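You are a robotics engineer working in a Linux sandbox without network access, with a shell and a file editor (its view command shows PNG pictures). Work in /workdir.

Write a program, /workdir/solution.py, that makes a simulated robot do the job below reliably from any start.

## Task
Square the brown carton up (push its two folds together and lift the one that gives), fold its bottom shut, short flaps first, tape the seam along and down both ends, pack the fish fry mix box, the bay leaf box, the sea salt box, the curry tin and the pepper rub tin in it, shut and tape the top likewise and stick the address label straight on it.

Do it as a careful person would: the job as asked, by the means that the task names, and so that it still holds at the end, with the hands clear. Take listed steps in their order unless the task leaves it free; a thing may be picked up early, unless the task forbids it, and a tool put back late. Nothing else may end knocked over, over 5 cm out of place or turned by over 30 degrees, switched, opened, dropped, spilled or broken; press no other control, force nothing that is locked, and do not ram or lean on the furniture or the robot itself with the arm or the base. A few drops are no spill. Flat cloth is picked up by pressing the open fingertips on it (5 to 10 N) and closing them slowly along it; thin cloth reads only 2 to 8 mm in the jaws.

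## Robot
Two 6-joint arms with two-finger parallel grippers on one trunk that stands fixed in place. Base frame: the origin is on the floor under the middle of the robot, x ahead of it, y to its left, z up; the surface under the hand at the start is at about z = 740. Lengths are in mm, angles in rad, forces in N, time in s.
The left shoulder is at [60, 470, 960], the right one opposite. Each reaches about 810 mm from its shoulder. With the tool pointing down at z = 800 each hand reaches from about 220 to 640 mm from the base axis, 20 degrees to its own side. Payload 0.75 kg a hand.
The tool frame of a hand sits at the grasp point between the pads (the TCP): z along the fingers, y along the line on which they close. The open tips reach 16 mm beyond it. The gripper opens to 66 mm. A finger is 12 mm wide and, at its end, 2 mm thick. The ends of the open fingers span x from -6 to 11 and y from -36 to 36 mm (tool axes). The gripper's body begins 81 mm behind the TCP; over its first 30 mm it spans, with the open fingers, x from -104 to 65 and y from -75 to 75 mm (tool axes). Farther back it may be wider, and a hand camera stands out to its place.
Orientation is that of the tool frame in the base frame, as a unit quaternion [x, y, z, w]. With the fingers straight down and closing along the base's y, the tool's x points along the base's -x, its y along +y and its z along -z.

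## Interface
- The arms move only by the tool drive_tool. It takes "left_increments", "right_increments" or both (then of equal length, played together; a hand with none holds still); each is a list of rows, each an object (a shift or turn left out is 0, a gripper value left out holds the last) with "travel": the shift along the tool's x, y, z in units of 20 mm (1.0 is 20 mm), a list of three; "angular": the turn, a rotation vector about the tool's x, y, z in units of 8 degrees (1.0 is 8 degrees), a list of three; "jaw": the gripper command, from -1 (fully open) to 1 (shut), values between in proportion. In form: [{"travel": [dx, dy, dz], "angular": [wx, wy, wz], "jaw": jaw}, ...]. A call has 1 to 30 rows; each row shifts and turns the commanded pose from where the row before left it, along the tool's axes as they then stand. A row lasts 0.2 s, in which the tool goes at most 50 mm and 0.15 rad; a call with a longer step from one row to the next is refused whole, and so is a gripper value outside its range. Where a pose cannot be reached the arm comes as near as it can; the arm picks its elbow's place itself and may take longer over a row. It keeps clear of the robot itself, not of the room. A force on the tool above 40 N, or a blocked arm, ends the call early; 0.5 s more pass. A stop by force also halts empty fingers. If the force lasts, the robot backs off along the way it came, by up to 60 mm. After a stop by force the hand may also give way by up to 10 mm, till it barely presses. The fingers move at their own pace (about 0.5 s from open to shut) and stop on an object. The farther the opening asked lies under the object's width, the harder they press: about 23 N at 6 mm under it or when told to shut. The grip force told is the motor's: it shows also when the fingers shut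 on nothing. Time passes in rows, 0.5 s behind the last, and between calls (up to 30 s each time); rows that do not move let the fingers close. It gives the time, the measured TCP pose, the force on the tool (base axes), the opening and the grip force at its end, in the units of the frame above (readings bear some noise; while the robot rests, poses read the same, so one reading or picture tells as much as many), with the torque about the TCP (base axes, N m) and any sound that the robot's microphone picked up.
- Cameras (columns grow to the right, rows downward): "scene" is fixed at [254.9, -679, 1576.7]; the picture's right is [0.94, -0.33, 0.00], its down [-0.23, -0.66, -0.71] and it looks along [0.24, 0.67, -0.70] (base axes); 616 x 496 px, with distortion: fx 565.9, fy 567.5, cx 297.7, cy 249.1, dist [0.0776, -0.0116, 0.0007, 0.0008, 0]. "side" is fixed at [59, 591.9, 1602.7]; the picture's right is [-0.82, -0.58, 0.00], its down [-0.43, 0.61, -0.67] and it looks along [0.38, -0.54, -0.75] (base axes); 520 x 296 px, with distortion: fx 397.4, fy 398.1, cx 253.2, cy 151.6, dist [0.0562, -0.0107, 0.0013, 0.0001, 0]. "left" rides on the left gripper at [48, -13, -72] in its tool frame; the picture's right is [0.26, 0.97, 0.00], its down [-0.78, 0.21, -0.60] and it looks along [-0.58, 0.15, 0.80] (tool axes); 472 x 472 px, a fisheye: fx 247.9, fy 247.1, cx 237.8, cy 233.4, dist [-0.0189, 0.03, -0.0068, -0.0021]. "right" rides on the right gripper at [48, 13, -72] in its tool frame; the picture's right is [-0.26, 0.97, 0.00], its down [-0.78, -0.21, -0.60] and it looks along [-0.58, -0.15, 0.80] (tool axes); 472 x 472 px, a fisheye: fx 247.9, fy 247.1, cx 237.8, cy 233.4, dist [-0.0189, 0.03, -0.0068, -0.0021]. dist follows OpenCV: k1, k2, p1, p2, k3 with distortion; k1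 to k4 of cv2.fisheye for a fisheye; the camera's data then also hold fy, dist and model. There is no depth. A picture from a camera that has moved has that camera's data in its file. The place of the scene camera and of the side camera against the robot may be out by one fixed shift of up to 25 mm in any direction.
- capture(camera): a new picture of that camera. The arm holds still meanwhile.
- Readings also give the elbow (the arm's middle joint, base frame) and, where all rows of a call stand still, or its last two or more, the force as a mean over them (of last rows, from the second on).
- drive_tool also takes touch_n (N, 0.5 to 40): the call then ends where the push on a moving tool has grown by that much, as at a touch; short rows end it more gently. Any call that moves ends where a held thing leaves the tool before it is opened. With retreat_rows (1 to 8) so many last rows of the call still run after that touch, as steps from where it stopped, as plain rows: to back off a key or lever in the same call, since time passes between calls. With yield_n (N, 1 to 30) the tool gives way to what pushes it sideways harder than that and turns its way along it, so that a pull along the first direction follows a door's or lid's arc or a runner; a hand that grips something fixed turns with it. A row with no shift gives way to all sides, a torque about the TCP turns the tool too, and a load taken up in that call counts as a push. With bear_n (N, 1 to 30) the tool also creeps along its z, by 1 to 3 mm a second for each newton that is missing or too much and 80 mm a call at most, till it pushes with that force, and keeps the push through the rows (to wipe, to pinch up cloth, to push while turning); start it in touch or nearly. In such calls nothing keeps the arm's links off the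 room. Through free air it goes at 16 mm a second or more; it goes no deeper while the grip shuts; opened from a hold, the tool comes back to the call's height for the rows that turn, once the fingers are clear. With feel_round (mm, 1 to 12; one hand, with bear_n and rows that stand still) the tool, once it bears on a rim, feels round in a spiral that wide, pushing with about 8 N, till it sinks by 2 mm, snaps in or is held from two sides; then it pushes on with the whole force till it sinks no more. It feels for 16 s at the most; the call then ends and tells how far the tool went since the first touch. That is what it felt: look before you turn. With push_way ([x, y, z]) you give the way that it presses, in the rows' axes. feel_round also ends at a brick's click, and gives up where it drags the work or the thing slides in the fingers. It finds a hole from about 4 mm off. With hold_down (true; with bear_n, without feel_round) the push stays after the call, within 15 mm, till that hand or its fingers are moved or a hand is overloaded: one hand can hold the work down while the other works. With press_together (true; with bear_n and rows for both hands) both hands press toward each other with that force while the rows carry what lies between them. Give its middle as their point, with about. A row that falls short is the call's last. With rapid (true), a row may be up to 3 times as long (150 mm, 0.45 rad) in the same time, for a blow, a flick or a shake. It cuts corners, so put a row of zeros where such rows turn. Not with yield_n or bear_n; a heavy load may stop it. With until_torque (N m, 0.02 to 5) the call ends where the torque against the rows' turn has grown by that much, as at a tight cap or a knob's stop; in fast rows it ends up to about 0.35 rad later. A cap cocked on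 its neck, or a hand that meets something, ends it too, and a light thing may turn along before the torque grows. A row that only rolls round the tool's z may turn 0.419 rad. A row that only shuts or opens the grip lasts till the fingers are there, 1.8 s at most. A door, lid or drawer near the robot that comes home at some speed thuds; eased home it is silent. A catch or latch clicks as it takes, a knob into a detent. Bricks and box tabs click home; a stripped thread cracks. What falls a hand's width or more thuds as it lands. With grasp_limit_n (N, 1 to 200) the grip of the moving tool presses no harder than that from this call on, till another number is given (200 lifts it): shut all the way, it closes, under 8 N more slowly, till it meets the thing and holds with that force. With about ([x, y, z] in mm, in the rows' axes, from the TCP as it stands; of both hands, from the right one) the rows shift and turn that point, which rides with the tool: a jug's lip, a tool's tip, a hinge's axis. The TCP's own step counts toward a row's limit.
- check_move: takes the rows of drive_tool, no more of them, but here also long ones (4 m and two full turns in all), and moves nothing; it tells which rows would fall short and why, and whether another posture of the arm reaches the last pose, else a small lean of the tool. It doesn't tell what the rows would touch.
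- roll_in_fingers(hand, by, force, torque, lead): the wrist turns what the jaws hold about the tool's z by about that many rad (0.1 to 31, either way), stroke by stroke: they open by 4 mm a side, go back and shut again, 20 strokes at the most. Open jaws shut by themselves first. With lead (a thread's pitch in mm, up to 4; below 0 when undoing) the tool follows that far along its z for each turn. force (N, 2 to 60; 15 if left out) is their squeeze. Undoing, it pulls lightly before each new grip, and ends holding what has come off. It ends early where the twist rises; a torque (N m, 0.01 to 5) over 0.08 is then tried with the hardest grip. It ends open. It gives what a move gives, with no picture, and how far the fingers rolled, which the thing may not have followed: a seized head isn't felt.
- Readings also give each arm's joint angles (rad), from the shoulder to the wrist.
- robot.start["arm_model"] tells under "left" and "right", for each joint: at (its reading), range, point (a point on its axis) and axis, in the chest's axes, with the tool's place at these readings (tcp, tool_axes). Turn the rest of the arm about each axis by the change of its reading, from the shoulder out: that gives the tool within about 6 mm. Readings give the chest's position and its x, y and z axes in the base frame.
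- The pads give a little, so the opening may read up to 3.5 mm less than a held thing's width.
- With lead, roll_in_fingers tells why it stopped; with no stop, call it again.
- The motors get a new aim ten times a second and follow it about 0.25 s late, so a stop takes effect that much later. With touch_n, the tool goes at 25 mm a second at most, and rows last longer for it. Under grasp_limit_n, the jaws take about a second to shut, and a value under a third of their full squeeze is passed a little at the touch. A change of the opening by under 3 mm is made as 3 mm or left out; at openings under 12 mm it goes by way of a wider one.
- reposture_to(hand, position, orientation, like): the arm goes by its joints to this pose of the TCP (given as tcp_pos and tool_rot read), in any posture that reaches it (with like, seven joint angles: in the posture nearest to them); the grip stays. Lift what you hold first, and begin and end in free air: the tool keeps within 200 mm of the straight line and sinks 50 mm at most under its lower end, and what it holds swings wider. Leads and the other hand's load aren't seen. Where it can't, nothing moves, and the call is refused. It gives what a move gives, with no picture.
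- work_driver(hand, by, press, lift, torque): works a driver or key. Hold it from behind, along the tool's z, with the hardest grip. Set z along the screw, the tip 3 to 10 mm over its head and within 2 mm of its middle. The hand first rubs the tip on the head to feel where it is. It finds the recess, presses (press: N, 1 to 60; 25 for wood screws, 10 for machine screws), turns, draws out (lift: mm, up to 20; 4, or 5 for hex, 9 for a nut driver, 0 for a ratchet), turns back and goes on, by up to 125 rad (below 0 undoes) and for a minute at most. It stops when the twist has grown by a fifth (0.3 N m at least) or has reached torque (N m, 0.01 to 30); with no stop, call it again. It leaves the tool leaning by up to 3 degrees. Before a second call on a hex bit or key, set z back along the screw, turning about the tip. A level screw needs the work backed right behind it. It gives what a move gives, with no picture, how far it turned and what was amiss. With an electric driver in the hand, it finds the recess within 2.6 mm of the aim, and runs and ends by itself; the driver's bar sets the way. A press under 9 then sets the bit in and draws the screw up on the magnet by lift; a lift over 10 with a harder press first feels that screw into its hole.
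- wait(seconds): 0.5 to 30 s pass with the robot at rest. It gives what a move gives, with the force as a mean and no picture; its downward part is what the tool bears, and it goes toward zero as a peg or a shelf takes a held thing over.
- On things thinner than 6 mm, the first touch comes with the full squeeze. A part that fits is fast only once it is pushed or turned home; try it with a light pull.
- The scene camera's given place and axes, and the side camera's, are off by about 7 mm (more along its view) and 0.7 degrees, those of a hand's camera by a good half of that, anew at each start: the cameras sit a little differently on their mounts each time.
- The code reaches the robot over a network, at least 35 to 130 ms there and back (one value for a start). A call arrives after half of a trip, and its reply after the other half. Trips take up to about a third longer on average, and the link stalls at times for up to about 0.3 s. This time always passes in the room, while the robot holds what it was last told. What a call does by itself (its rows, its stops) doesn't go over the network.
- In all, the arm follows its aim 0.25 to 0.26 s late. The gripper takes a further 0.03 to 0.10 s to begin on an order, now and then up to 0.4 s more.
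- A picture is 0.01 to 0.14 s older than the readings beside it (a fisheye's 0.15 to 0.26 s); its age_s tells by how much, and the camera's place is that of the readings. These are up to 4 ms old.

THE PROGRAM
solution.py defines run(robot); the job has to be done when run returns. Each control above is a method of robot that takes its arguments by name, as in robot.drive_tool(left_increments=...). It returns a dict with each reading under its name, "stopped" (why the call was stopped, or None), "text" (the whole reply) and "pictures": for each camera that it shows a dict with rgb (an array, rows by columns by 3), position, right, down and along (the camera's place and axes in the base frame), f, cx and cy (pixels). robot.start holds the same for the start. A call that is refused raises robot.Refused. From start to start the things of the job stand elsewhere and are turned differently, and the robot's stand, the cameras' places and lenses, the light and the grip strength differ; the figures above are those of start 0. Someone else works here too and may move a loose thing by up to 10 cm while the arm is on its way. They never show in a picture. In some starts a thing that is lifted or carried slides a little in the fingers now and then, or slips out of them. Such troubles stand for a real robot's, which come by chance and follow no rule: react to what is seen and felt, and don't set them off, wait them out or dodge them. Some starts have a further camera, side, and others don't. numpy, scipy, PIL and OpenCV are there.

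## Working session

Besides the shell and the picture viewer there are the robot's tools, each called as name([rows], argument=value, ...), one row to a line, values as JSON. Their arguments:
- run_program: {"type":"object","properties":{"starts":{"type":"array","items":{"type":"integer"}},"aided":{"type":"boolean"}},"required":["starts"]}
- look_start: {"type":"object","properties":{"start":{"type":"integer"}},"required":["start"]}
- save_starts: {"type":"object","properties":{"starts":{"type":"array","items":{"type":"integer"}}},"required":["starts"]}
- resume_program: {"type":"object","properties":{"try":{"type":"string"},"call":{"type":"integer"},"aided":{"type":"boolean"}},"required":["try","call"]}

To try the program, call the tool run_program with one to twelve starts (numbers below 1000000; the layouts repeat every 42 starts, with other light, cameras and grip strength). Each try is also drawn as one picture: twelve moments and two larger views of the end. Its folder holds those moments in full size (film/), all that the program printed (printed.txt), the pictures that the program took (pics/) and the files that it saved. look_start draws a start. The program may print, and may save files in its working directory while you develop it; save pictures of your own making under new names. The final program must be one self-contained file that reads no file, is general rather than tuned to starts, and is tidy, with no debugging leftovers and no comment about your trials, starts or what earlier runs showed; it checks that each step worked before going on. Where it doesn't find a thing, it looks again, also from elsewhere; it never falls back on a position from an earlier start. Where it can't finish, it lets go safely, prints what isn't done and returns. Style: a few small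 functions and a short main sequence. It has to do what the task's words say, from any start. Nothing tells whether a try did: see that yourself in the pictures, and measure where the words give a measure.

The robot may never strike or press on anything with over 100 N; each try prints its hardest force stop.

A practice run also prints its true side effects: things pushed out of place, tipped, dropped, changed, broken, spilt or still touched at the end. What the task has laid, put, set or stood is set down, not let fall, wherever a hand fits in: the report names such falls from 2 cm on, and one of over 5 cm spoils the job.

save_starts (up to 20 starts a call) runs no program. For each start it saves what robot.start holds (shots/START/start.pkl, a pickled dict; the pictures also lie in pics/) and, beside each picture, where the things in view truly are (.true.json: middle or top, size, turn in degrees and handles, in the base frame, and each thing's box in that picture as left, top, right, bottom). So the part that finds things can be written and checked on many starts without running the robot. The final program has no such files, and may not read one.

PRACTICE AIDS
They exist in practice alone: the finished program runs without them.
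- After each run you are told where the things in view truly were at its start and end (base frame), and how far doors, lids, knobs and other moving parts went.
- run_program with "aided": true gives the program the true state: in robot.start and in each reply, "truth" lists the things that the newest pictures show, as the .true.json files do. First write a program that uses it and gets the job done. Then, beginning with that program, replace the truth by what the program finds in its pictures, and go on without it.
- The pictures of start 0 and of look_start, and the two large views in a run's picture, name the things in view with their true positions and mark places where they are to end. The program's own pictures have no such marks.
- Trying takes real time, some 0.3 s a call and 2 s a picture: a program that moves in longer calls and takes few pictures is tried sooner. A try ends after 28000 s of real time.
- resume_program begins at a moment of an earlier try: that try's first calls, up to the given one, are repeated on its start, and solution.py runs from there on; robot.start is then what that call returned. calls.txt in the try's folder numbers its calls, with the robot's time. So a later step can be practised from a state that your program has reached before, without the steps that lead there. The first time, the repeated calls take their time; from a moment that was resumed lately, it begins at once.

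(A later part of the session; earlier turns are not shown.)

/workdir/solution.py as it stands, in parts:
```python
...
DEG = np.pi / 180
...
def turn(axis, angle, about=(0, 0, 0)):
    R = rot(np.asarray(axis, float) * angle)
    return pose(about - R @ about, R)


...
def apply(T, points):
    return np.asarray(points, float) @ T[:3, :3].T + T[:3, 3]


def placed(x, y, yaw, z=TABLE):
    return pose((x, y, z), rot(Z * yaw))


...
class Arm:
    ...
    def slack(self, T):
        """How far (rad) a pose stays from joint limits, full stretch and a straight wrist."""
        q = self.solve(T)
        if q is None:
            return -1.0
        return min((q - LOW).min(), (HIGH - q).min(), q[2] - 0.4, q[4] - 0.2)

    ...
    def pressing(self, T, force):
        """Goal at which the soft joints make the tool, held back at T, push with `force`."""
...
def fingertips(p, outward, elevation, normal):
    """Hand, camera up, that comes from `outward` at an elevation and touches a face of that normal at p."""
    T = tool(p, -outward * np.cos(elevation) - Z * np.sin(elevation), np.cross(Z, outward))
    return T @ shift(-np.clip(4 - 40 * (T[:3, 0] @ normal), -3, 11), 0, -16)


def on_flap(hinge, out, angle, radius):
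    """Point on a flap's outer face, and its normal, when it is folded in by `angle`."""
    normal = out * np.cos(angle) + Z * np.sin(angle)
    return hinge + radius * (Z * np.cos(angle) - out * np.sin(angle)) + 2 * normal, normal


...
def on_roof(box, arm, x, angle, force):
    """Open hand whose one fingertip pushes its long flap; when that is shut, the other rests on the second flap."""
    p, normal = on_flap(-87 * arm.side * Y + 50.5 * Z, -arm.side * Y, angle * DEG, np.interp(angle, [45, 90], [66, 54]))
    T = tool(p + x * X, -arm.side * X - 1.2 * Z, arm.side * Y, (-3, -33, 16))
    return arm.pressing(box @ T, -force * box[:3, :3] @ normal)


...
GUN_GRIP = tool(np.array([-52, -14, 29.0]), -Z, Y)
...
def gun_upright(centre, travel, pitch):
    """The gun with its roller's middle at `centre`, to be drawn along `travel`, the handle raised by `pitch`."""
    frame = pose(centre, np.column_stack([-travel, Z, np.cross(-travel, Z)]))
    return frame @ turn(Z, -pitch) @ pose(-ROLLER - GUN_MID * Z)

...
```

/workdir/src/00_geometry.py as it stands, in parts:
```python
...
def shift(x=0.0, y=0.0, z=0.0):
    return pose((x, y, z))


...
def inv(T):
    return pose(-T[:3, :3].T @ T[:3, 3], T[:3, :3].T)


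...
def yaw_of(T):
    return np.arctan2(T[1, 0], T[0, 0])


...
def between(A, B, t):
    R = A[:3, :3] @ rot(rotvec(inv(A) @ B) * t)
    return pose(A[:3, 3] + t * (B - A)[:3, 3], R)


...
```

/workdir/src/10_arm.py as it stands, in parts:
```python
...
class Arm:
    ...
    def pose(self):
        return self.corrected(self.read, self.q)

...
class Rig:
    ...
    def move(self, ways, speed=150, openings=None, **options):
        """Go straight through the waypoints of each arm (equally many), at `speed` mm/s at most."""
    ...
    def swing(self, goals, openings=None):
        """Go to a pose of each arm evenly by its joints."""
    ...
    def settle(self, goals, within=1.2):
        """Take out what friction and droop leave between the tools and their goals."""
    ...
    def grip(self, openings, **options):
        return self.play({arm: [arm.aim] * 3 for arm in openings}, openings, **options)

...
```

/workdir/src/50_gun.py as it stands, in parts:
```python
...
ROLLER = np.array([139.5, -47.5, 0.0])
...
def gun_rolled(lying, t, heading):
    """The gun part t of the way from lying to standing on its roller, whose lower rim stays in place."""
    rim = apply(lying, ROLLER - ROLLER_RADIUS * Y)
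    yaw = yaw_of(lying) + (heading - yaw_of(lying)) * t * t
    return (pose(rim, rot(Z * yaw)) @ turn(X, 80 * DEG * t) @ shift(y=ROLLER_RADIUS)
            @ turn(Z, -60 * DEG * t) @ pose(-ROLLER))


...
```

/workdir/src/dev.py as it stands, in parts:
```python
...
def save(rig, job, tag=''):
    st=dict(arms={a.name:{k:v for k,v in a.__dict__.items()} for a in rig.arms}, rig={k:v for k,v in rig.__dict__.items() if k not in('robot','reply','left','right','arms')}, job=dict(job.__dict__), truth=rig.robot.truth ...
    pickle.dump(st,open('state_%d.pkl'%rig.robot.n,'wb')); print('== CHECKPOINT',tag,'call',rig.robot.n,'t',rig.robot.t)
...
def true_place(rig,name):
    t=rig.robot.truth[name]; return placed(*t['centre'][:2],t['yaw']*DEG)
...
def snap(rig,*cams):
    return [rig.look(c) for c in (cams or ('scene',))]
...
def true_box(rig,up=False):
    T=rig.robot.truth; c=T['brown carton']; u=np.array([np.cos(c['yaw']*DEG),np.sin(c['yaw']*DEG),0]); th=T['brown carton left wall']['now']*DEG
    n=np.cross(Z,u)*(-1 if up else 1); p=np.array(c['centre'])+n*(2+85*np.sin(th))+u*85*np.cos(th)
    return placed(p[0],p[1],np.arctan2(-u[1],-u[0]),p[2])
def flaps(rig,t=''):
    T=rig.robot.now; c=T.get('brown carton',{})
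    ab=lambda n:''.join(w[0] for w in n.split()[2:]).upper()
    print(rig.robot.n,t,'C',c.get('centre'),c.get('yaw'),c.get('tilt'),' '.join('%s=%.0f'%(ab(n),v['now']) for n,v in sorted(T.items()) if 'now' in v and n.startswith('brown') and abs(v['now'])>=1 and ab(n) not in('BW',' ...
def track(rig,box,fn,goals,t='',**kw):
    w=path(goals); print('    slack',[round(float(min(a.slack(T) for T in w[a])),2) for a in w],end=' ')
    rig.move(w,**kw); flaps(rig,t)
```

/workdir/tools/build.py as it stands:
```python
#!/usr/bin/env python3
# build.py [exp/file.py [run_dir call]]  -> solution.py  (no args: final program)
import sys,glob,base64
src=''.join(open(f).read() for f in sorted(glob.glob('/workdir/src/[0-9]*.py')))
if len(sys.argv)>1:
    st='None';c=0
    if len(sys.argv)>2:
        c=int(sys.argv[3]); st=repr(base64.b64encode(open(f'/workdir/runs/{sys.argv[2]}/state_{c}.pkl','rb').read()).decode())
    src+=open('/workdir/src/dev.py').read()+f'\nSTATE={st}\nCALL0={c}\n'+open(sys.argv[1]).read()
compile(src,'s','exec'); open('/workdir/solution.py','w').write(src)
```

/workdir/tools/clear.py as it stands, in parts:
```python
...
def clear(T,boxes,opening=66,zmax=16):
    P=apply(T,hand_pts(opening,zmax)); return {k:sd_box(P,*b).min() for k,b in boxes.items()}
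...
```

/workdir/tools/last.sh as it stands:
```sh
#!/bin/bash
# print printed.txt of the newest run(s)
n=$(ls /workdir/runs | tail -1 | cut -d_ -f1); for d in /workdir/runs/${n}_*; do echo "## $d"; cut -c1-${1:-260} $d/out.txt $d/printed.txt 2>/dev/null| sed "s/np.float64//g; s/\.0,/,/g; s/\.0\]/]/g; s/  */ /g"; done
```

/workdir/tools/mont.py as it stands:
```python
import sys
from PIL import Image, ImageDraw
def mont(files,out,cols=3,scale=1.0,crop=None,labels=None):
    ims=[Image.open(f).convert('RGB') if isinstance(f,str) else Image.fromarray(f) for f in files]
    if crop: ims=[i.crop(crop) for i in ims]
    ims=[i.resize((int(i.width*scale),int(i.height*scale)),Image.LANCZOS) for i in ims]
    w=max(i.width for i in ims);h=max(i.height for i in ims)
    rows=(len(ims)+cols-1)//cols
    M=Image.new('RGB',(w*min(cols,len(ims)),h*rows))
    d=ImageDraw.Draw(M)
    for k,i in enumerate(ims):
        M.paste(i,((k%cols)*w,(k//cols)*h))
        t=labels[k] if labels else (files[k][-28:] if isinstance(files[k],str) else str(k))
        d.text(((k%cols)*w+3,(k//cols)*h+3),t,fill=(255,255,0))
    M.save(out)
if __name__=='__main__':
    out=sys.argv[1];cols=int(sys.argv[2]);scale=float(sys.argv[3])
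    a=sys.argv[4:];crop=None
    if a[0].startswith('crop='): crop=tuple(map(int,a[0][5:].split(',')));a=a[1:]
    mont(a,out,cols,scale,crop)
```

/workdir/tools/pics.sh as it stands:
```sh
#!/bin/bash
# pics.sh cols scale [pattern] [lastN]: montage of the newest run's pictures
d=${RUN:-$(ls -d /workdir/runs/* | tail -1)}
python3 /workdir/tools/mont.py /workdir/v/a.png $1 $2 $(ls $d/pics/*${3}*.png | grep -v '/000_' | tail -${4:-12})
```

View /workdir/v/a.png

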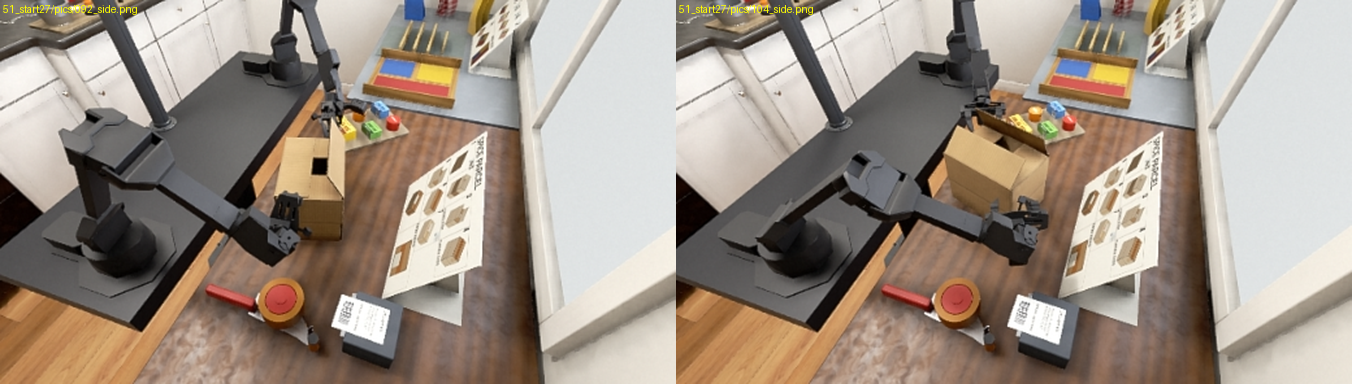

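```bash
cd /workdir && cat > /tmp/a.py <<'E'
exec(open('tools/lib.py').read()); exec(open('tools/clear.py').read())
rig=rig0; L,R=rig.arms
B=placed(408.7,-61.9,162*DEG,876)
print([round(L.slack(on_roof(B,L,70,f,3)),2) for f in (10,45,90)])
def side_flap(box,arm,x,angle,force,el=50):
    out=-arm.side*Y
    p,n=on_flap(87*out+50.5*Z,out,angle*DEG,55)
    return arm.pressing(box@fingertips(p+x*X,out,el*DEG,n),-force*box[:3,:3]@n)
print([round(R.slack(side_flap(B,R,-20,f,3)),2) for f in (30,45,90)])
for tilt in (0,10,20):
  H=GUN_GRIP@turn(Y,tilt*DEG)
  at=lambda x,z,p:gun_upright(apply(B,(x,0,z)),B[:3,0],p*DEG)@H
  print(tilt,[round(R.slack(at(*p)),2) for p in((-170,-10,92),(-136,-10,92),(-136,60,88),(-60,64,80),(60,64,60),(130,62,40),(136,-15,35),(136,-15,60))])
E
python3 /tmp/a.py | sed 's/np.float64//g'; cat runs/027_start27/solution.py | tail -22; cat runs/027_start27/out.txt | cut -c1-200
```

```text
[(0.78), (0.74), (0.67)]
[(0.49), (0.48), (0.4)]
0 [(0.57), (0.66), (0.72), (0.6), (0.35), (0.19), (0.19), (-0.07)]
10 [(0.52), (0.6), (0.73), (0.78), (0.46), (-0.01), (-0.07), (0.09)]
20 [(0.45), (0.53), (0.67), (0.73), (0.49), (0.23), (0.17), (0.21)]
        except Exception: print(traceback.format_exc()[-900:])
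        save(rig,job,'end')
    pickle.dump(rig.robot.log,open('log.pkl','wb'))

STATE='gASV0xoAAAAAAAB9lCiMBGFybXOUfZQojARsZWZ0lH2UKIwEbmFtZZRoA4wEc2lkZZRLAYwIc2hvdWxkZXKUjBZudW1weS5fY29yZS5tdWx0aWFycmF5lIwMX3JlY29uc3RydWN0lJOUjAVudW1weZSMB25kYXJyYXmUk5RLAIWUQwFilIeUUpQoSwFLA4WUaAuMBWR0eXBllJOUjAJmOJSJiIeUUpQoSwOMATyUTk5OSv////9K/////0sAdJRiiUMYAAAAAAAATkAAAAAAAGB9QAAAAAAAAI5AlHSUYowFdGVybXOUaApoDUsAhZRoD4eUUpQoSwFLHIWUaBeJQ+BodgPFglx9vwJcgc2z62w/lrnJQ6OQdj/kHzrfjzGSP07SMTQRKpU/J3wZ6q1FsL++xSV8xH0SP6fApBAr8lc/mUtVQPGfcr8GvPztaF8xv3rs+/ZEoWm/94sTbP17T7+sjCxoi05WvwG54LDGR1i/bQuAFFahPr/8ORDDmz0RP80CYHR2a8i/xkDCuVXgCED74w4PDBkAwPrZuawhinS/zsc6VM3CcD9ldgPFglxdP27q2aEcRvC/sD7E7qGD2D+hJlrekJ8HQOt0L8OylGg/+Ad0HbBBVz8x2r6ghA50P5R0lGKMBHJlYWSUaApoDUsAhZRoD4eUUpQoSwFLBEsEhpRoFIwCZjiUiYiHlFKUKEsDaBhOTk5K/////0r/////SwB0lGKJQ4AhVWbLt3anvza+731o8e8/LLsAK7yOoz+amZmZmRF5QOTH9wWAme4/jxd2KpMbrD9yMxwSq2TSvwAAAAAAwERAMsyGb6N+0r8AnbZkquqXP3F3JxYooO6/zczMzMzsh0AAAAAAAAAAAAAAAAAAAAAAAAAAAAAAAAAAAAAAAADwP5R0lGKMAXGUaApoDUsAhZRoD4eUUpQoSwFLBoWUaCqJQzDhehSuR+HqP0oMAiuHFuk/ppvEILBy9j9YObTIdr7PP166SQwCK+c/30+Nl24S67+UdJRijAVmb3JjZZRoCmgNSwCFlGgPh5RSlChLAUsDhZRoKolDGM3MzMzMzAjAZmZmZmZmDkAzMzMzMzMdQJR0lGKMB29wZW5pbmeUR0BQgAAAAAAAjANhaW2UaApoDUsAhZRoD4eUUpQoSwFLBEsEhpRoKolDgLnbKBrLa6i/La6ZF+rx7z+l0wgF0HGhP4xbTHnC/HhAs6tW9fOi7j9TYFZAoV+sP2WmcumkI9K/IP34+vxFRUBlL8dVmDrSv8I2M2A6j5M/Gyf1/R6r7r9lh0pIJKyHQAAAAAAAAAAAAAAAAAAAAAAAAAAAAAAAAAAAAAAAAPA/lHSUYnWMBXJpZ2h0lH2UKGgFaERoBkr/////aAdoCmgNSwCFlGgPh5RSlChLAUsDhZRoF4lDGAAAAAAAAE5AAAAAAABgfcAAAAAAAACOQJR0lGJoHGgKaA1LAIWUaA+HlFKUKEsBSxyFlGgXiUPgy3rQPp4/hL/rsEbgkCt2Pw02mOl8VXo/lhZe3GJUqD/lFNH2be2DPwkRcN6duaU/HgmEAVl6Rr8Rh3aSDyVdv/SVF+L0/3u/oMeFfI4MNL+fqch4uOFpvzXp4tLkM1S/kyfwxrD+VL8dwikE7QlVv585azY2Oz+/Qd4zm7aGM7+6IOR0dmvIPzMV07lV4AjABGnVPZnF8r+BLAoiLO53PyR8EJr5omg/ynrQPp4/ZL8UtUffqMGXvzPJW4TGB+g/7gne8TptKUCmXWiFaO5dv1e490ldwXs/LDm/Fld/fD+UdJRiaCNoCmgNSwCFlGgPh5RSlChLAUsESwSGlGgqiUOAiCBierwQx79aix4YOd7mP3TCnj/zoOU/AAAAAACIfUCaxGuLmurNP4niDDYMXeS/WfM5zjeG5z9mZmZmZq5wwIq1VIUfk+4/FhXsz5mW0j8Gmc/LD86qv2ZmZmZmro5AAAAAAAAAAAAAAAAAAAAAAAAAAAAAAAAAAAAAAAAA8D+UdJRiaC5oCmgNSwCFlGgPh5RSlChLAUsGhZRoKolDMEa28/3UeMk/Rrbz/dR4yT93vp8aL90CQJ7vp8ZLNwNANV66SQwC8T9qvHSTGAS2P5R0lGJoNWgKaA1LAIWUaA+HlFKUKEsBSwOFlGgqiUMYMzMzMzMzA0AzMzMzMzPTP5qZmZmZmfk/lHSUYmg8R0A1mZmZmZmaaD1oCmgNSwCFlGgPh5RSlChLAUsESwSGlGgqiUOANQOPAAF7zL9t6YSzgJbmP34bZo4AheU/HDAXSxNWfUB3MIWhF3XOP5RTo++r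JeS/b/e3eK6q5z/teAoXIpNwwAPq2fUcQe4/E9vfFODF1D+BMqrnvYqcv2wqioA1545AAAAAAAAAAAAAAAAAAAAAAAAAAAAAAAAAAAAAAAAA8D+UdJRidXWMA3JpZ5R9lIwFZml4ZWSUfZQojAVzY2VuZZRoCmgNSwCFlGgPh5RSlChLAUsESwSGlGgXiUOAHj5lJ/f/7z9c9rrAJzxkvxvPM9AdCVm/8Po3xncaJ0DZgTkXVFZkP5twcK6y/+8/9WMpGMXVgD+geCgBg208wP0JIEu3s1g/2UthmL3XgL9dvhqytv/vP0AwjgnaAjXAAAAAAAAAAAAAAAAAAAAAAAAAAAAAAAAAAAAAAAAA8D+UdJRiaAZoCmgNSwCFlGgPh5RSlChLAUsESwSGlGgXiUOAnk0VoR//7z9aE2BIOHZxP3TQtYUdqIy/YErdoGIIN0AUvEK2AIRxv0kkHvXr/+8/PU9fs07OTb+A8+7EofkQwHXSBBwDpow/dr9QcG7DTz/UwRfSMf/vP8BI/BDjqT7AAAAAAAAAAAAAAAAAAAAAAAAAAAAAAAAAAAAAAAAA8D+UdJRidXOMA2pvYpR9lIwEZmxhdJRoCmgNSwCFlGgPh5RSlChLAUsESwSGlGgXiUOAJtO5iiSVZz8EAHFP9//vPwAAAAAAAAAAZM4CDU2NeEAEAHFP9//vvybTuYoklWc/AAAAAAAAAABLIvM4fv9FwAAAAAAAAAAAAAAAAAAAAAD+///////vPwAAAAAAIIdAAAAAAAAAAAAAAAAAAAAAAAAAAAAAAAAAAAAAAAAA8D+UdJRic4wFdHJ1dGiUfZQojAxicm93biBjYXJ0b26UfZQojARuYW1llIwMYnJvd24gY2FydG9ulIwGY2VudHJllF2UKEdAeMAAAAAAAEfAR4AAAAAAAEdAhzAAAAAAAGWMBHNpemWUXZQoR0BuAAAAAAAAR0BZQAAAAAAAR0AQAAAAAAAAZYwDeWF3lEfAVoAAAAAAAIwEdGlsdJRLAIwKZm9vdF90b3BfepRdlChHQIcgAAAAAABHQIc4AAAAAABldYwQZmlzaCBmcnkgbWl4IGJveJR9lChoiIwQZmlzaCBmcnkgbWl4IGJveJRoil2UKEdAd3AAAAAAAEdAcTAAAAAAAEdAiCAAAAAAAGVojF2UKEdAXMAAAAAAAEdAS4AAAAAAAEdARAAAAAAAAGVojkdAYOAAAAAAAGiPSwBokF2UKEdAh4AAAAAAAEdAiMAAAAAAAGV1jBNicm93biBjYXJ0b24gaW5zaWRllH2UKGiIjBNicm93biBjYXJ0b24gaW5zaWRllIwDdG9wlF2UKEdAdfAAAAAAAEfARwAAAAAAAEdAieAAAAAAAGVojF2UKEdAbIAAAAAAAEdAY8AAAAAAAGVojkfAVoAAAAAAAHWMDGJheSBsZWFmIGJveJR9lChoiIwMYmF5IGxlYWYgYm94lGiKXZQoR0B+IAAAAAAAR0BzIAAAAAAAR0CH+AAAAAAAZWiMXZQoR0BRgAAAAAAAR0BJAAAAAAAAR0A+AAAAAAAAZWiOR0Bg4AAAAAAAaI9LAGiQXZQoR0CHgAAAAAAAR0CIcAAAAAAAZXWMDHNlYSBzYWx0IGJveJR9lChoiIwMc2VhIHNhbHQgYm94lGiKXZQoR0B+MAAAAAAAR0B74AAAAAAAR0CICAAAAAAAZWiMXZQoR0BRgAAAAAAAR0BGgAAAAAAAR0BBgAAAAAAAZWiOR0Bg4AAAAAAAaI9LAGiQXZQoR0CHgAAAAAAAR0CImAAAAAAAZXWMCWN1cnJ5IHRpbpR9lChoiIwJY3VycnkgdGlulGiKXZQoR0B5wAAAAAAAR0B38AAAAAAAR0CIIAAAAAAAZWiMXZQoR0BKgAAAAAAAR0BKgAAAAAAAR0BEAAAAAAAAZWiOR0BggAAAAAAAaI9LAGiQXZQoR0CHgAAAAAAAR0CIwAAAAAAAZXWMDnBlcHBlciBydWIgdGlulH2UKGiIjA5wZXBwZXIgcnViIHRpbpRoil2UKEdAgVAAAAAAAEdAdwAAAAAAAEdAiCAAAAAAAGVojF2UKEdASoAAAAAAAEdASoAAAAAAAEdARAAAAAAAAGVojkdAYIAAAAAAAGiPSwBokF2UKEdAh4AAAAAAAEdAiMAAAAAAAGV1jA1hZGRyZXNzIGxhYmVslH2UKGiIjA1hZGRyZXNzIGxhYmVslGiKXZQoR0CD+AAAAAAAR8B64AAAAAAAR0CJeAAAAAAAZWiMXZQoR0BTAAAAAAAAR0BcgAAAAAAARwAAAAAAAAAAZWiOR8BWgAAAAAAAaI9LAGiQXZQoR0CJcAAAAAAAR0CJgAAAAAAAZXWMHmJyb3duIGNhcnRvbiBmcm9u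dCBib3R0b20gZmxhcJR9lChoiIweYnJvd24gY2FydG9uIGZyb250IGJvdHRvbSBmbGFwlGiKXZQoR0By4AAAAAAAR8BHAAAAAAAAR0CHMAAAAAAAZYwHaGFuZGxlc5RdlF2UKEdAcLAAAAAAAEfAHAAAAAAAAEdAhzAAAAAAAGVhjAVtb3Zlc5SMBXR1cm5zlIwEYXhpc5RdlChHAAAAAAAAAABHP/AAAAAAAABHAAAAAAAAAABljAVwaXZvdJRdlChHQHWQAAAAAABHwEcAAAAAAABHQIcwAAAAAABljANub3eURwAAAAAAAAAAjAlzaHV0X29wZW6UXZQoR0BWgAAAAAAARwAAAAAAAAAAZXWMHWJyb3duIGNhcnRvbiBsZWZ0IGJvdHRvbSBmbGFwlH2UKGiIjB1icm93biBjYXJ0b24gbGVmdCBib3R0b20gZmxhcJRoil2UKEdAcyAAAAAAAEfAJgAAAAAAAEdAh2gAAAAAAGVowF2UXZQoR0Bw8AAAAAAAR8BDAAAAAAAAR0CHaAAAAAAAZWFow4wFdHVybnOUaMVdlChHAAAAAAAAAABHv/AAAAAAAABHP6R64UeuFHtlaMddlChHQHXQAAAAAABHwCYAAAAAAABHQIdoAAAAAABlaMlHAAAAAAAAAABoyl2UKEdAVoAAAAAAAEcAAAAAAAAAAGV1jBZicm93biBjYXJ0b24gbGVmdCB3YWxslH2UKGiIjBZicm93biBjYXJ0b24gbGVmdCB3YWxslGiKXZQoR0B4wAAAAAAAR8AmAAAAAAAAR0CHaAAAAAAAZWjDjAV0dXJuc5RoxV2UKEe/8AAAAAAAAEcAAAAAAAAAAEcAAAAAAAAAAGVox12UKEdAeMAAAAAAAEfAWAAAAAAAAEdAh3AAAAAAAGVoyUdAAAAAAAAAAGjKXZQoR0BWgAAAAAAARwAAAAAAAAAAZXWMHWJyb3duIGNhcnRvbiBiYWNrIGJvdHRvbSBmbGFwlH2UKIwEbmFtZZSMHWJyb3duIGNhcnRvbiBiYWNrIGJvdHRvbSBmbGFwlIwGY2VudHJllF2UKEdActAAAAAAAEfAauAAAAAAAEdAh4AAAAAAAGWMB2hhbmRsZXOUXZRdlChHQHCgAAAAAABHwG/AAAAAAABHQIeAAAAAAABlYYwFbW92ZXOUjAV0dXJuc5SMBGF4aXOUXZQoRwAAAAAAAAAAR7/wAAAAAAAARwAAAAAAAAAAZYwFcGl2b3SUXZQoR0B1gAAAAAAAR8Bq4AAAAAAAR0CHgAAAAAAAZYwDbm93lEcAAAAAAAAAAIwJc2h1dF9vcGVulF2UKEdAVoAAAAAAAEcAAAAAAAAAAGV1jBZicm93biBjYXJ0b24gYmFjayB3YWxslH2UKGiIjBZicm93biBjYXJ0b24gYmFjayB3YWxslGiKXZQoR0B4sAAAAAAAR8BrAAAAAAAAR0CHgAAAAAAAZWjDjAV0dXJuc5RoxV2UKEe/8AAAAAAAAEcAAAAAAAAAAEcAAAAAAAAAAGVox12UKEdAeLAAAAAAAEfAdQAAAAAAAEdAh3AAAAAAAGVoyUdAZkAAAAAAAGjKXZQoR0BWgAAAAAAARwAAAAAAAAAAZXWMD3NlYXNvbmluZyBib2FyZJR9lCiMBG5hbWWUjA9zZWFzb25pbmcgYm9hcmSUjAZjZW50cmWUXZQoR0B70AAAAAAAR0B1MAAAAAAAR0CHUAAAAAAAZYwEc2l6ZZRdlChHQGpAAAAAAABHQHLAAAAAAABHQCgAAAAAAABljAN5YXeUR0BggAAAAAAAjAR0aWx0lEsAjApmb290X3RvcF96lF2UKEdAhyAAAAAAAEdAh4AAAAAAAGV1jBpicm93biBjYXJ0b24gbGVmdCB0b3AgZmxhcJR9lChoiIwaYnJvd24gY2FydG9uIGxlZnQgdG9wIGZsYXCUaIpdlChHQH5gAAAAAABHwCgAAAAAAABHQIdoAAAAAABlaMBdlF2UKEdAgEgAAAAAAEfAKAAAAAAAAEdAh2gAAAAAAGVhaMOMBXR1cm5zlGjFXZQoRwAAAAAAAAAARz/wAAAAAAAAR7+keuFHrhR7ZWjHXZQoR0B7sAAAAAAAR8AoAAAAAAAAR0CHaAAAAAAAZWjJRwAAAAAAAAAAaMpdlChHQFaAAAAAAABHAAAAAAAAAABldYwbYnJvd24gY2FydG9uIGZyb250IHRvcCBmbGFwlH2UKGiIjBticm93biBjYXJ0b24gZnJvbnQgdG9wIGZsYXCUaIpdlChHQH6gAAAAAABHwEeAAAAAAABHQIcwAAAAAABlaMBdlF2UKEdAgGgAAAAAAEfAR4AAAAAAAEdAhzAAAAAAAGVhaMOMBXR1cm5zlGjFXZQo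RwAAAAAAAAAAR7/wAAAAAAAARwAAAAAAAAAAZWjHXZQoR0B78AAAAAAAR8BHgAAAAAAAR0CHMAAAAAAAZWjJRwAAAAAAAAAAaMpdlChHQFaAAAAAAABHAAAAAAAAAABldYwaYnJvd24gY2FydG9uIGJhY2sgdG9wIGZsYXCUfZQoaIiMGmJyb3duIGNhcnRvbiBiYWNrIHRvcCBmbGFwlGiKXZQoR0B+kAAAAAAAR8BrIAAAAAAAR0CHgAAAAAAAZWjAXZRdlChHQIBgAAAAAABHwGsgAAAAAABHQIeAAAAAAABlYWjDjAV0dXJuc5RoxV2UKEcAAAAAAAAAAEc/8AAAAAAAAEcAAAAAAAAAAGVox12UKEdAe+AAAAAAAEfAayAAAAAAAEdAh4AAAAAAAGVoyUcAAAAAAAAAAGjKXZQoR0BWgAAAAAAARwAAAAAAAAAAZXWMDHJlZCB0YXBlIGd1bpR9lChoiIwMcmVkIHRhcGUgZ3VulGiKXZQoR0B/cAAAAAAAR8BysAAAAAAAR0CNeAAAAAAAZWiMXZQoR0BzMAAAAAAAR0BfQAAAAAAAR0BNAAAAAAAAZWiOR8BHgAAAAAAAaI9LWWiQXZQoR0CIWAAAAAAAR0CRSAAAAAAAZWjAXZRdlChHQH3QAAAAAABHwHEQAAAAAABHQJAYAAAAAABlYXWMHmJyb3duIGNhcnRvbiByaWdodCBib3R0b20gZmxhcJR9lCiMBG5hbWWUjB5icm93biBjYXJ0b24gcmlnaHQgYm90dG9tIGZsYXCUjAZjZW50cmWUXZQoR0BzEAAAAAAAR8BvQAAAAAAAR0CHSAAAAAAAZYwHaGFuZGxlc5RdlF2UKEdAcOAAAAAAAEfAa+AAAAAAAEdAh0AAAAAAAGVhjAVtb3Zlc5SMBXR1cm5zlIwEYXhpc5RdlChHAAAAAAAAAABHP/AAAAAAAABHv564UeuFHrhljAVwaXZvdJRdlChHQHXAAAAAAABHwG9AAAAAAABHQIdIAAAAAABljANub3eUR4AAAAAAAAAAjAlzaHV0X29wZW6UXZQoR0BWgAAAAAAARwAAAAAAAAAAZXWMG2Jyb3duIGNhcnRvbiByaWdodCB0b3AgZmxhcJR9lCiMBG5hbWWUjBticm93biBjYXJ0b24gcmlnaHQgdG9wIGZsYXCUjAZjZW50cmWUXZQoR0B+UAAAAAAAR8BvQAAAAAAAR0CHSAAAAAAAZYwHaGFuZGxlc5RdlF2UKEdAgEAAAAAAAEfAb0AAAAAAAEdAh0gAAAAAAGVhjAVtb3Zlc5SMBXR1cm5zlIwEYXhpc5RdlChHAAAAAAAAAABHv/AAAAAAAABHP564UeuFHrhljAVwaXZvdJRdlChHQHugAAAAAABHwG9AAAAAAABHQIdIAAAAAABljANub3eUR4AAAAAAAAAAjAlzaHV0X29wZW6UXZQoR0BWgAAAAAAARwAAAAAAAAAAZXWMF2Jyb3duIGNhcnRvbiByaWdodCB3YWxslH2UKIwEbmFtZZSMF2Jyb3duIGNhcnRvbiByaWdodCB3YWxslIwGY2VudHJllF2UKEdAeLAAAAAAAEfAb0AAAAAAAEdAh0gAAAAAAGWMBW1vdmVzlIwFdHVybnOUjARheGlzlF2UKEe/8AAAAAAAAEcAAAAAAAAAAEcAAAAAAAAAAGWMBXBpdm90lF2UKEdAeLAAAAAAAEfAZKAAAAAAAEdAhzgAAAAAAGWMA25vd5RHQAAAAAAAAACMCXNodXRfb3BlbpRdlChHQFaAAAAAAABHAAAAAAAAAABldYwMbGFiZWwgZmVlZGVylH2UKIwEbmFtZZSMDGxhYmVsIGZlZWRlcpSMBmNlbnRyZZRdlChHQITIAAAAAABHwHrgAAAAAABHQIhIAAAAAABljARzaXpllF2UKEdAXgAAAAAAAEdAXYAAAAAAAEdAUsAAAAAAAGWMA3lhd5RHwFaAAAAAAACMBHRpbHSUSwCMCmZvb3RfdG9wX3qUXZQoR0CHIAAAAAAAR0CJeAAAAAAAZXV1dS4='
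CALL0=59
def gt(rig,tag,H=GUN_GRIP):
    R=rig.right; t=rig.robot.now.get('red tape gun',{}); G=R.pose@inv(H)
    print(rig.robot.n,tag,t.get('centre'),t.get('yaw'),t.get('tilt'),'exp',apply(G,(0,0,29)),'roller',apply(G,ROLLER+29*Z),'F',R.force,rig.reply['right_torque'],R.opening, [k for k in rig.robot.now if 'tape' in k and k!='red tape gun'])
def experiment(rig,job):
    print("opening at resume",rig.robot.start["right_opening"])
    if rig.robot.start["right_opening"]<10: return
    L,R=rig.arms; H=GUN_GRIP
    tr=np.array([-.707,.707,0])
    rig.move({R:gun_upright(np.array([490,-290,750.]),tr,75*DEG)@H},speed=25,touch_n=8); gt(rig,'touch')
    for k in range(3):
        rig.move({R:pose(-Z*4)@R.goal},speed=50); gt(rig,'press')
    for k in range(5):
        rig.move({R:pose(tr*25)@R.goal},speed=50); gt(rig,'pull')
    snap(rig,'side','scene')
    rig.move({R:pose(Z*50)@R.goal},speed=50); gt(rig,'up')
    snap(rig,'side','scene')
opening at resume 21.9
  [60] STOPPED stopped in row 9 (right hand): the force on the tool changed by as much as 
60 touch [502.0, -300.0, 914.0] -44.0 90 exp [ 497.2 -297.9  912.6] roller [ 487.1 -287.5  766. ] F [ 0.7  0.  -2.5] [0.13, -0.08, -0.02] 21.6 []
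61 press [501.0, -300.0, 914.0] -45.0 90 exp [ 496.9 -297.8  912.5] roller [ 487.  -287.9  765.8] F [ 0.3 -0.4  3.5] [-0.13, 0.21, -0.04] 21.6 []
62 press [501.0, -299.0, 914.0] -45.0 90 exp [ 496.9 -297.1  912.3] roller [ 487.6 -286.7  765.6] F [1.6 0.  5.9] [-0.19, 0.29, -0.01] 21.9 []
63 press [501.0, -299.0, 914.0] -44.0 90 exp [ 497.1 -296.7  911.8] roller [ 488.9 -285.2  765.1] F [-2.7 -1.1  8.8] [-0.15, 0.03, -0.03] 21.9 []
64 pull [488.0, -284.0, 914.0] -46.0 90 exp [ 484.7 -280.8  911.8] roller [ 477.5 -269.1  765. ] F [ 7.1 -0.6  3.3] [-0.03, -0.2, 0.11] 21.6 []
65 pull [471.0, -267.0, 914.0] -46.0 90 exp [ 467.3 -263.9  912.1] roller [ 460.6 -252.6  765.3] F [5.9 0.  2.8] [-0.16, -0.05, 0.1] 21.6 []
66 pull [451.0, -249.0, 914.0] -45.0 90 exp [ 447.9 -245.8  912.3] roller [ 441.5 -234.5  765.5] F [6.6 0.9 3. ] [-0.1, -0.08, 0.01] 21.6 []
67 pull [434.0, -230.0, 914.0] -44.0 90 exp [ 431.1 -227.   912.1] roller [ 424.5 -214.8  765.4] F [5.3 1.1 5. ] [-0.15, -0.02, 0.1] 21.6 []
68 pull [417.0, -213.0, 914.0] -44.0 90 exp [ 413.3 -209.9  912.3] roller [ 406.9 -197.4  765.6] F [5.4 1.7 5.5] [-0.15, -0.02, 0.07] 21.6 []
71 up [406.0, -214.0, 941.0] -60.0 87 exp [ 402.9 -211.   938.8] roller [ 387.4 -203.3  792.4] F [  4.4   1.9 -12.2] [0.16, -0.03, 0.01] 21.6 []
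== CHECKPOINT end call 73 t 90.9
```

```bash
cd /workdir && cat > exp/gt.py <<'E'
def gt(rig,tag,B,H):
    R=rig.right; t=rig.robot.now.get('red tape gun',{}); G=R.pose@inv(H); c=rig.robot.now.get('brown carton',{})
    print(rig.robot.n,tag,'off',np.array(t.get('centre',[0,0,0]))-apply(G,(0,0,29)),t.get('yaw'),t.get('tilt'),'roller',apply(inv(B)@G,ROLLER+29*Z),'F',R.force@B[:3,:3],round(R.opening),c.get('centre'),c.get('yaw'),[k for k in rig.robot.now if 'tape' in k and k!='red tape gun'])
E
cat exp/gt.py > exp/tp2.py; cat >> exp/tp2.py <<'E'
def side_flap(box,arm,x,angle,force,el=50):
    out=-arm.side*Y
    p,n=on_flap(87*out+50.5*Z,out,angle*DEG,55)
    return arm.pressing(box@fingertips(p+x*X,out,el*DEG,n),-force*box[:3,:3]@n)
def experiment(rig,job):
    L,R=rig.arms; job.H=H=GUN_GRIP@turn(Y,20*DEG); B=job.box
    def go(g,t,**k): track(rig,0,0,g,t,**k)
    rig.move({a:shift(z=130)@a.goal for a in rig.arms})
    rig.swing({R:shift(z=50)@side_flap(B,R,20,35,0),L:shift(z=60)@on_roof(B,L,70,10,0)},openings={R:0})
    go([{R:side_flap(B,R,20,f,F)} for f,F in((35,0),(50,2),(70,5),(90,10))],'near',speed=80)
    go([{L:on_roof(B,L,70,f,F)} for f,F in((10,0),(25,1),(45,6),(60,6),(75,7),(90,10))],'far',speed=80)
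    rig.move({R:shift(z=100)@R.goal}); flaps(rig); job.box=B=true_box(rig); print(L.force)
    G=true_place(rig,'red tape gun')
    rig.swing({R:shift(z=200)@G@H},openings={R:50})
    rig.move({R:shift(z=40)@G@H})
    rig.move({R:G@H},speed=60); rig.settle({R:G@H})
    rig.grip({R:0}); gt(rig,'shut',B,H); snap(rig,R)
    G=R.pose@inv(H); G=placed(*G[:2,3],yaw_of(G))
    w=[gun_rolled(G,t,-30*DEG)@H for t in np.linspace(.1,1,10)]; print([round(R.slack(T),2) for T in w])
    rig.move({R:w},speed=120); gt(rig,'rolled',B,H)
    rig.move({R:shift(z=30)@R.goal}); gt(rig,'lift',B,H)
    at=lambda x,z,p:gun_upright(apply(B,(x,0,z)),B[:3,0],p*DEG)@H
    w=[between(R.goal,at(-200,-10,90),t) for t in np.linspace(.1,1,10)]; print([round(R.slack(T),2) for T in w])
    rig.move({R:w},speed=100); gt(rig,'near',B,H); rig.settle({R:at(-165,-10,92)}); gt(rig,'near',B,H); snap(rig,R,L,'side','scene')
E
python3 tools/build.py exp/tp2.py 051_start27 79
```

```text
(no output)
```

resume_program(try="051_start27", call=79, aided=true)

```text
start 27: the program ran to its end; ended at 173 s after 25 calls; force stops 0; side effects: parcel back bottom is still touched; parcel front bottom is still touched; parcel gun is still touched; picture: runs/052_start27/film.png
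truly, at the start (base frame, mm): brown carton middle [395.0, -45.0, 742.0], turned -90.0 degrees; fish fry mix box middle [375.0, 275.0, 772.0], turned 135.0 degrees; brown carton inside top [350.0, -45.0, 828.0], turned -90.0 degrees; bay leaf box middle [482.0, 306.0, 767.0], turned 135.0 degrees; sea salt box middle [483.0, 446.0, 769.0], turned 135.0 degrees; curry tin middle [412.0, 383.0, 772.0], turned 132.0 degrees; pepper rub tin middle [554.0, 368.0, 772.0], turned 132.0 degrees; address label middle [639.0, -430.0, 815.0], turned -90.0 degrees; brown carton front bottom flap middle [301.0, -45.0, 742.0], turned to 0.0 degrees (shut 90.0, open 0.0); brown carton left bottom flap middle [305.0, -10.0, 749.0], turned to 0.0 degrees (shut 90.0, open 0.0); brown carton left wall middle [395.0, -10.0, 749.0], turned to 2.0 degrees (shut 90.0, open 0.0); brown carton back bottom flap middle [301.0, -215.0, 752.0], turned to 0.0 degrees (shut 90.0, open 0.0); brown carton back wall middle [395.0, -215.0, 752.0], turned to 178.0 degrees (shut 90.0, open 0.0); seasoning board middle [445.0, 339.0, 746.0], turned 132.0 degrees; brown carton left top flap middle [485.0, -10.0, 749.0], turned to 0.0 degrees (shut 90.0, open 0.0); brown carton front top flap middle [489.0, -45.0, 742.0], turned to 0.0 degrees (shut 90.0, open 0.0)
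truly, at the end (base frame, mm): brown carton middle [385.0, -135.0, 876.0], turned -19.0 degrees; fish fry mix box middle [375.0, 275.0, 772.0], turned 135.0 degrees; brown carton inside top [413.0, -54.0, 921.0], turned -19.0 degrees; bay leaf box middle [482.0, 306.0, 767.0], turned 135.0 degrees; sea salt box middle [483.0, 446.0, 769.0], turned 135.0 degrees; curry tin middle [412.0, 383.0, 772.0], turned 132.0 degrees; pepper rub tin middle [554.0, 368.0, 772.0], turned 132.0 degrees; address label middle [639.0, -430.0, 815.0], turned -90.0 degrees; brown carton left bottom flap middle [341.0, -29.0, 923.0], turned to 90.0 degrees (shut 90.0, open 0.0); brown carton left wall middle [301.0, -14.0, 876.0], turned to 88.3 degrees (shut 90.0, open 0.0); red tape gun middle [627.0, -121.0, 1000.0], turned 95.0 degrees; brown carton front bottom flap middle [399.0, -95.0, 927.0], turned to 90.3 degrees (shut 90.0, open 0.0); brown carton back bottom flap middle [432.0, -14.0, 927.0], turned to 90.1 degrees (shut 90.0, open 0.0); brown carton back wall middle [447.0, 27.0, 876.0], turned to 91.7 degrees (shut 90.0, open 0.0); brown carton left top flap middle [301.0, -14.0, 786.0], turned to 0.0 degrees (shut 90.0, open 0.0); brown carton right bottom flap middle [490.0, -79.0, 923.0], turned to 90.0 degrees (shut 90.0, open 0.0)
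truly, parts that move: brown carton front bottom flap turns from 90 (shut) to 0 (open) degrees: 0 at the start, -2.1 to 90.3 on the way, 90.3 at the end; brown carton left bottom flap turns from 90 (shut) to 0 (open) degrees: 0 at the start, 0 to 90 on the way, 90 at the end; brown carton left wall turns from 90 (shut) to 0 (open) degrees: 2 at the start, 2 to 90.5 on the way, 88.3 at the end; brown carton back bottom flap turns from 90 (shut) to 0 (open) degrees: 0 at the start, -1.4 to 90.1 on the way, 90.1 at the end; brown carton back wall turns from 90 (shut) to 0 (open) degrees: 178 at the start, 89.5 to 178 on the way, 91.7 at the end; brown carton left top flap turns from 90 (shut) to 0 (open) degrees: 0 at the start, 0 to 0 on the way, 0 at the end; brown carton front top flap turns from 90 (shut) to 0 (open) degrees: 0 at the start, -5.2 to 0.6 on the way, -2.2 at the end; brown carton right bottom flap turns from 90 (shut) to 0 (open) degrees: 40 at the start, 40 to 90.9 on the way, 90 at the end
```

```bash
cd /workdir && tools/last.sh; tools/pics.sh 3 1.0 "" 5
```

```text
## /workdir/runs/052_start27
 slack [0.34] 83 near C [386, -131, 876] -19.0 90 BBF=25 FBF=90 FTF=-5 LBF=90 LW=88 RBF=90
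 slack [0.63] 84 far C [387, -131, 876] -19.0 90 BBF=89 FBF=90 FTF=-5 LBF=90 LW=88 RBF=90
85 C [385, -135, 876] -19.0 90 BBF=90 FBF=90 FTF=-2 LBF=90 LW=88 RBF=90
[-3.2 1.7 17.5]
93 shut off [2. 2. 2.2] -1.0 0 roller [-269.3 377.5 -110.1] F [-4.3 -2.4 0. ] 22 [385, -135, 876] -19.0 []
[(0.76), (0.76), (0.75), (0.74), (0.72), (0.69), (0.66), (0.59), (0.52), (0.45)]
95 rolled off [ 4.6 -1. 3.2] -44.0 81 roller [-266.4 411.5 -121.5] F [ 0.3 -0.9 0. ] 22 [385, -135, 876] -19.0 []
96 lift off [ 4.5 -0.4 3.6] -45.0 81 roller [-261.6 410.9 -102.6] F [-8.7 -0. -9.5] 22 [385, -135, 876] -19.0 []
[(0.49), (0.53), (0.57), (0.62), (0.6), (0.58), (0.54), (0.49), (0.44), (0.36)]
97 near off [ 6.8 4. -3.2] 93.0 93 roller [-194.1 4.5 -24.5] F [12.3 9.2 -0.7] 22 [385, -135, 876] -19.0 []
100 near off [ 7.1 3.2 -3.6] 95.0 95 roller [-164.9 0.2 -10.1] F [-10.6 -8.2 -7.5] 22 [385, -135, 876] -19.0 []
== CHECKPOINT end call 104 t 172.7
```

View /workdir/v/a.png

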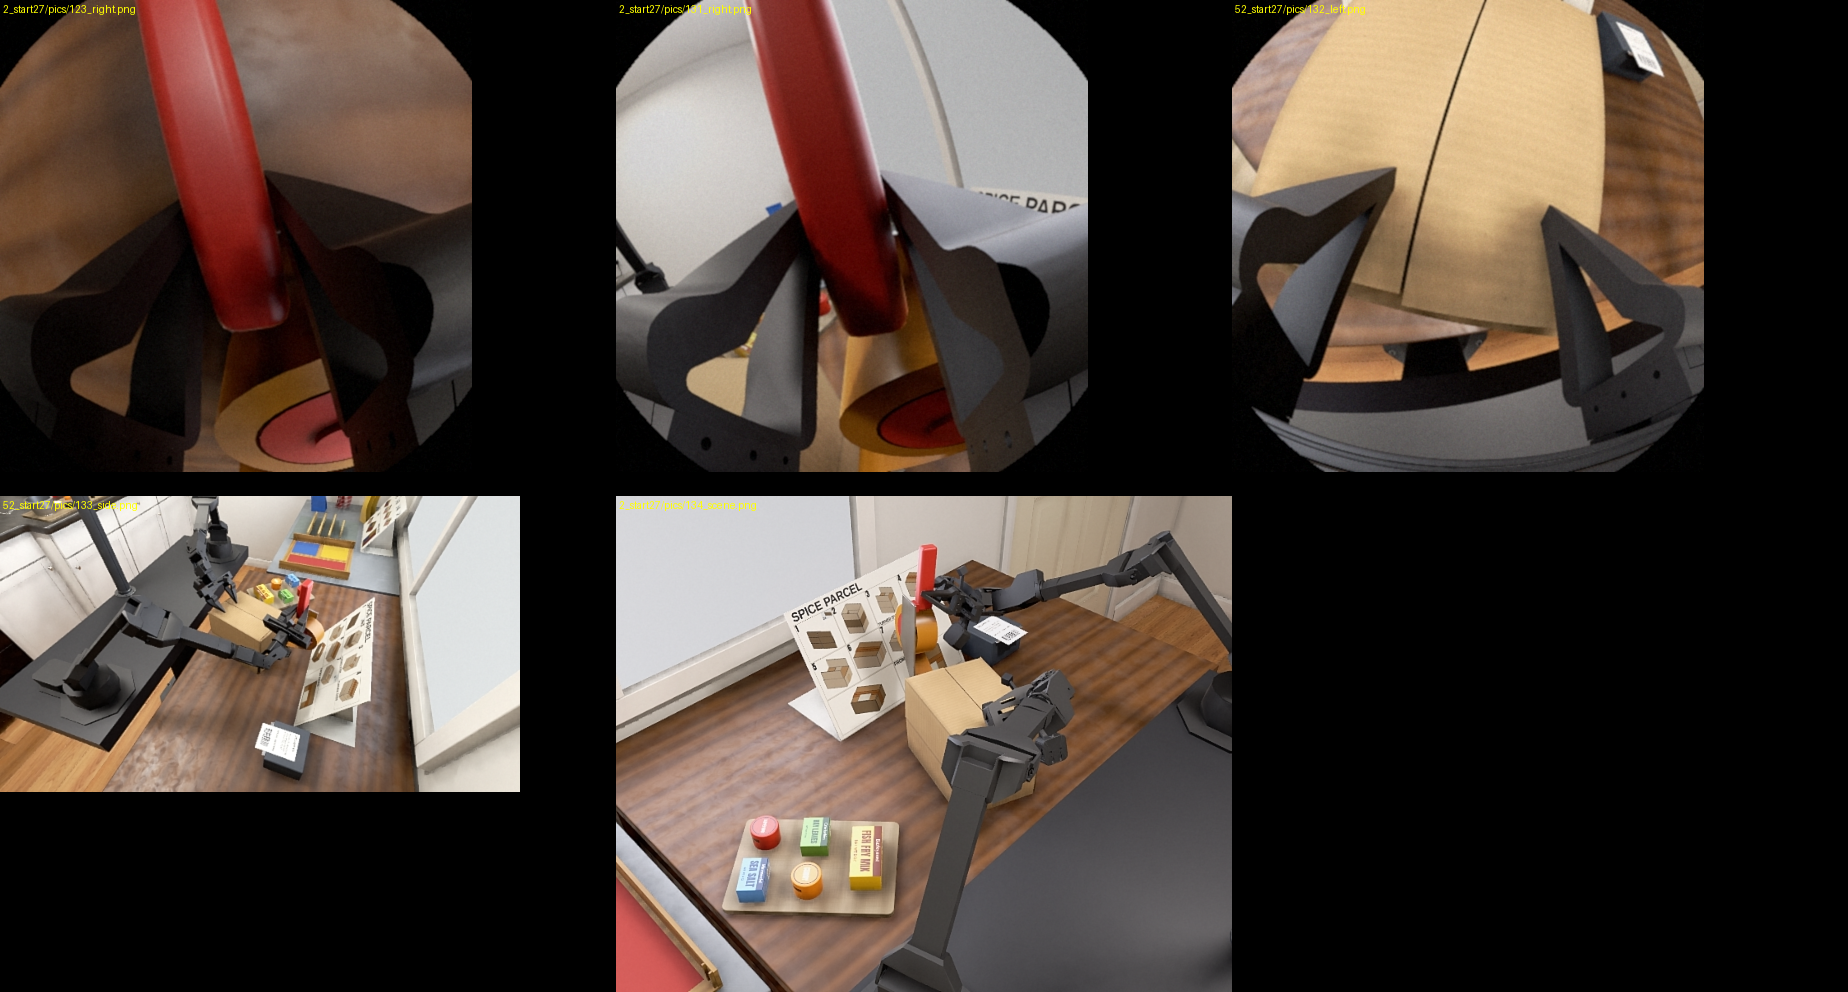

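```bash
cd /workdir && cat exp/gt.py > exp/tp3.py; cat >> exp/tp3.py <<'E'
def experiment(rig,job):
    L,R=rig.arms; H=job.H; B=job.box
    def at(x,z,p,fx=0,fz=0):
        T=gun_upright(apply(B,(x,0,z)),B[:3,0],p*DEG)@H
        return R.pressing(T,B[:3,:3]@np.array([fx,0,fz])+3.7*Z)
    def go(ps,t,speed=50):
        rig.move({R:[at(*p) for p in ps]},speed=speed); gt(rig,t,B,H); flaps(rig)
    go([(-140,-15,92)],'close')
    go([(-133,-15,92,5)],'press',25)
    go([(-128,-15,92,8)],'press',25); snap(rig,'side'); save(rig,job,'pressed')
    go([(-128,20,92,8)],'up')
    go([(-128,52,90,8)],'up'); snap(rig,L)
    go([(-126,62,88,5,-4),(-115,63,85,0,-8)],'corner'); snap(rig,L,'scene')
    go([(-60,62,80,0,-8)],'top'); snap(rig,L,'scene'); save(rig,job,'top')
    go([(-20,62,75,0,-8)],'top'); snap(rig,L,'scene','side')
E
python3 tools/build.py exp/tp3.py 052_start27 104
```

```text
(no output)
```

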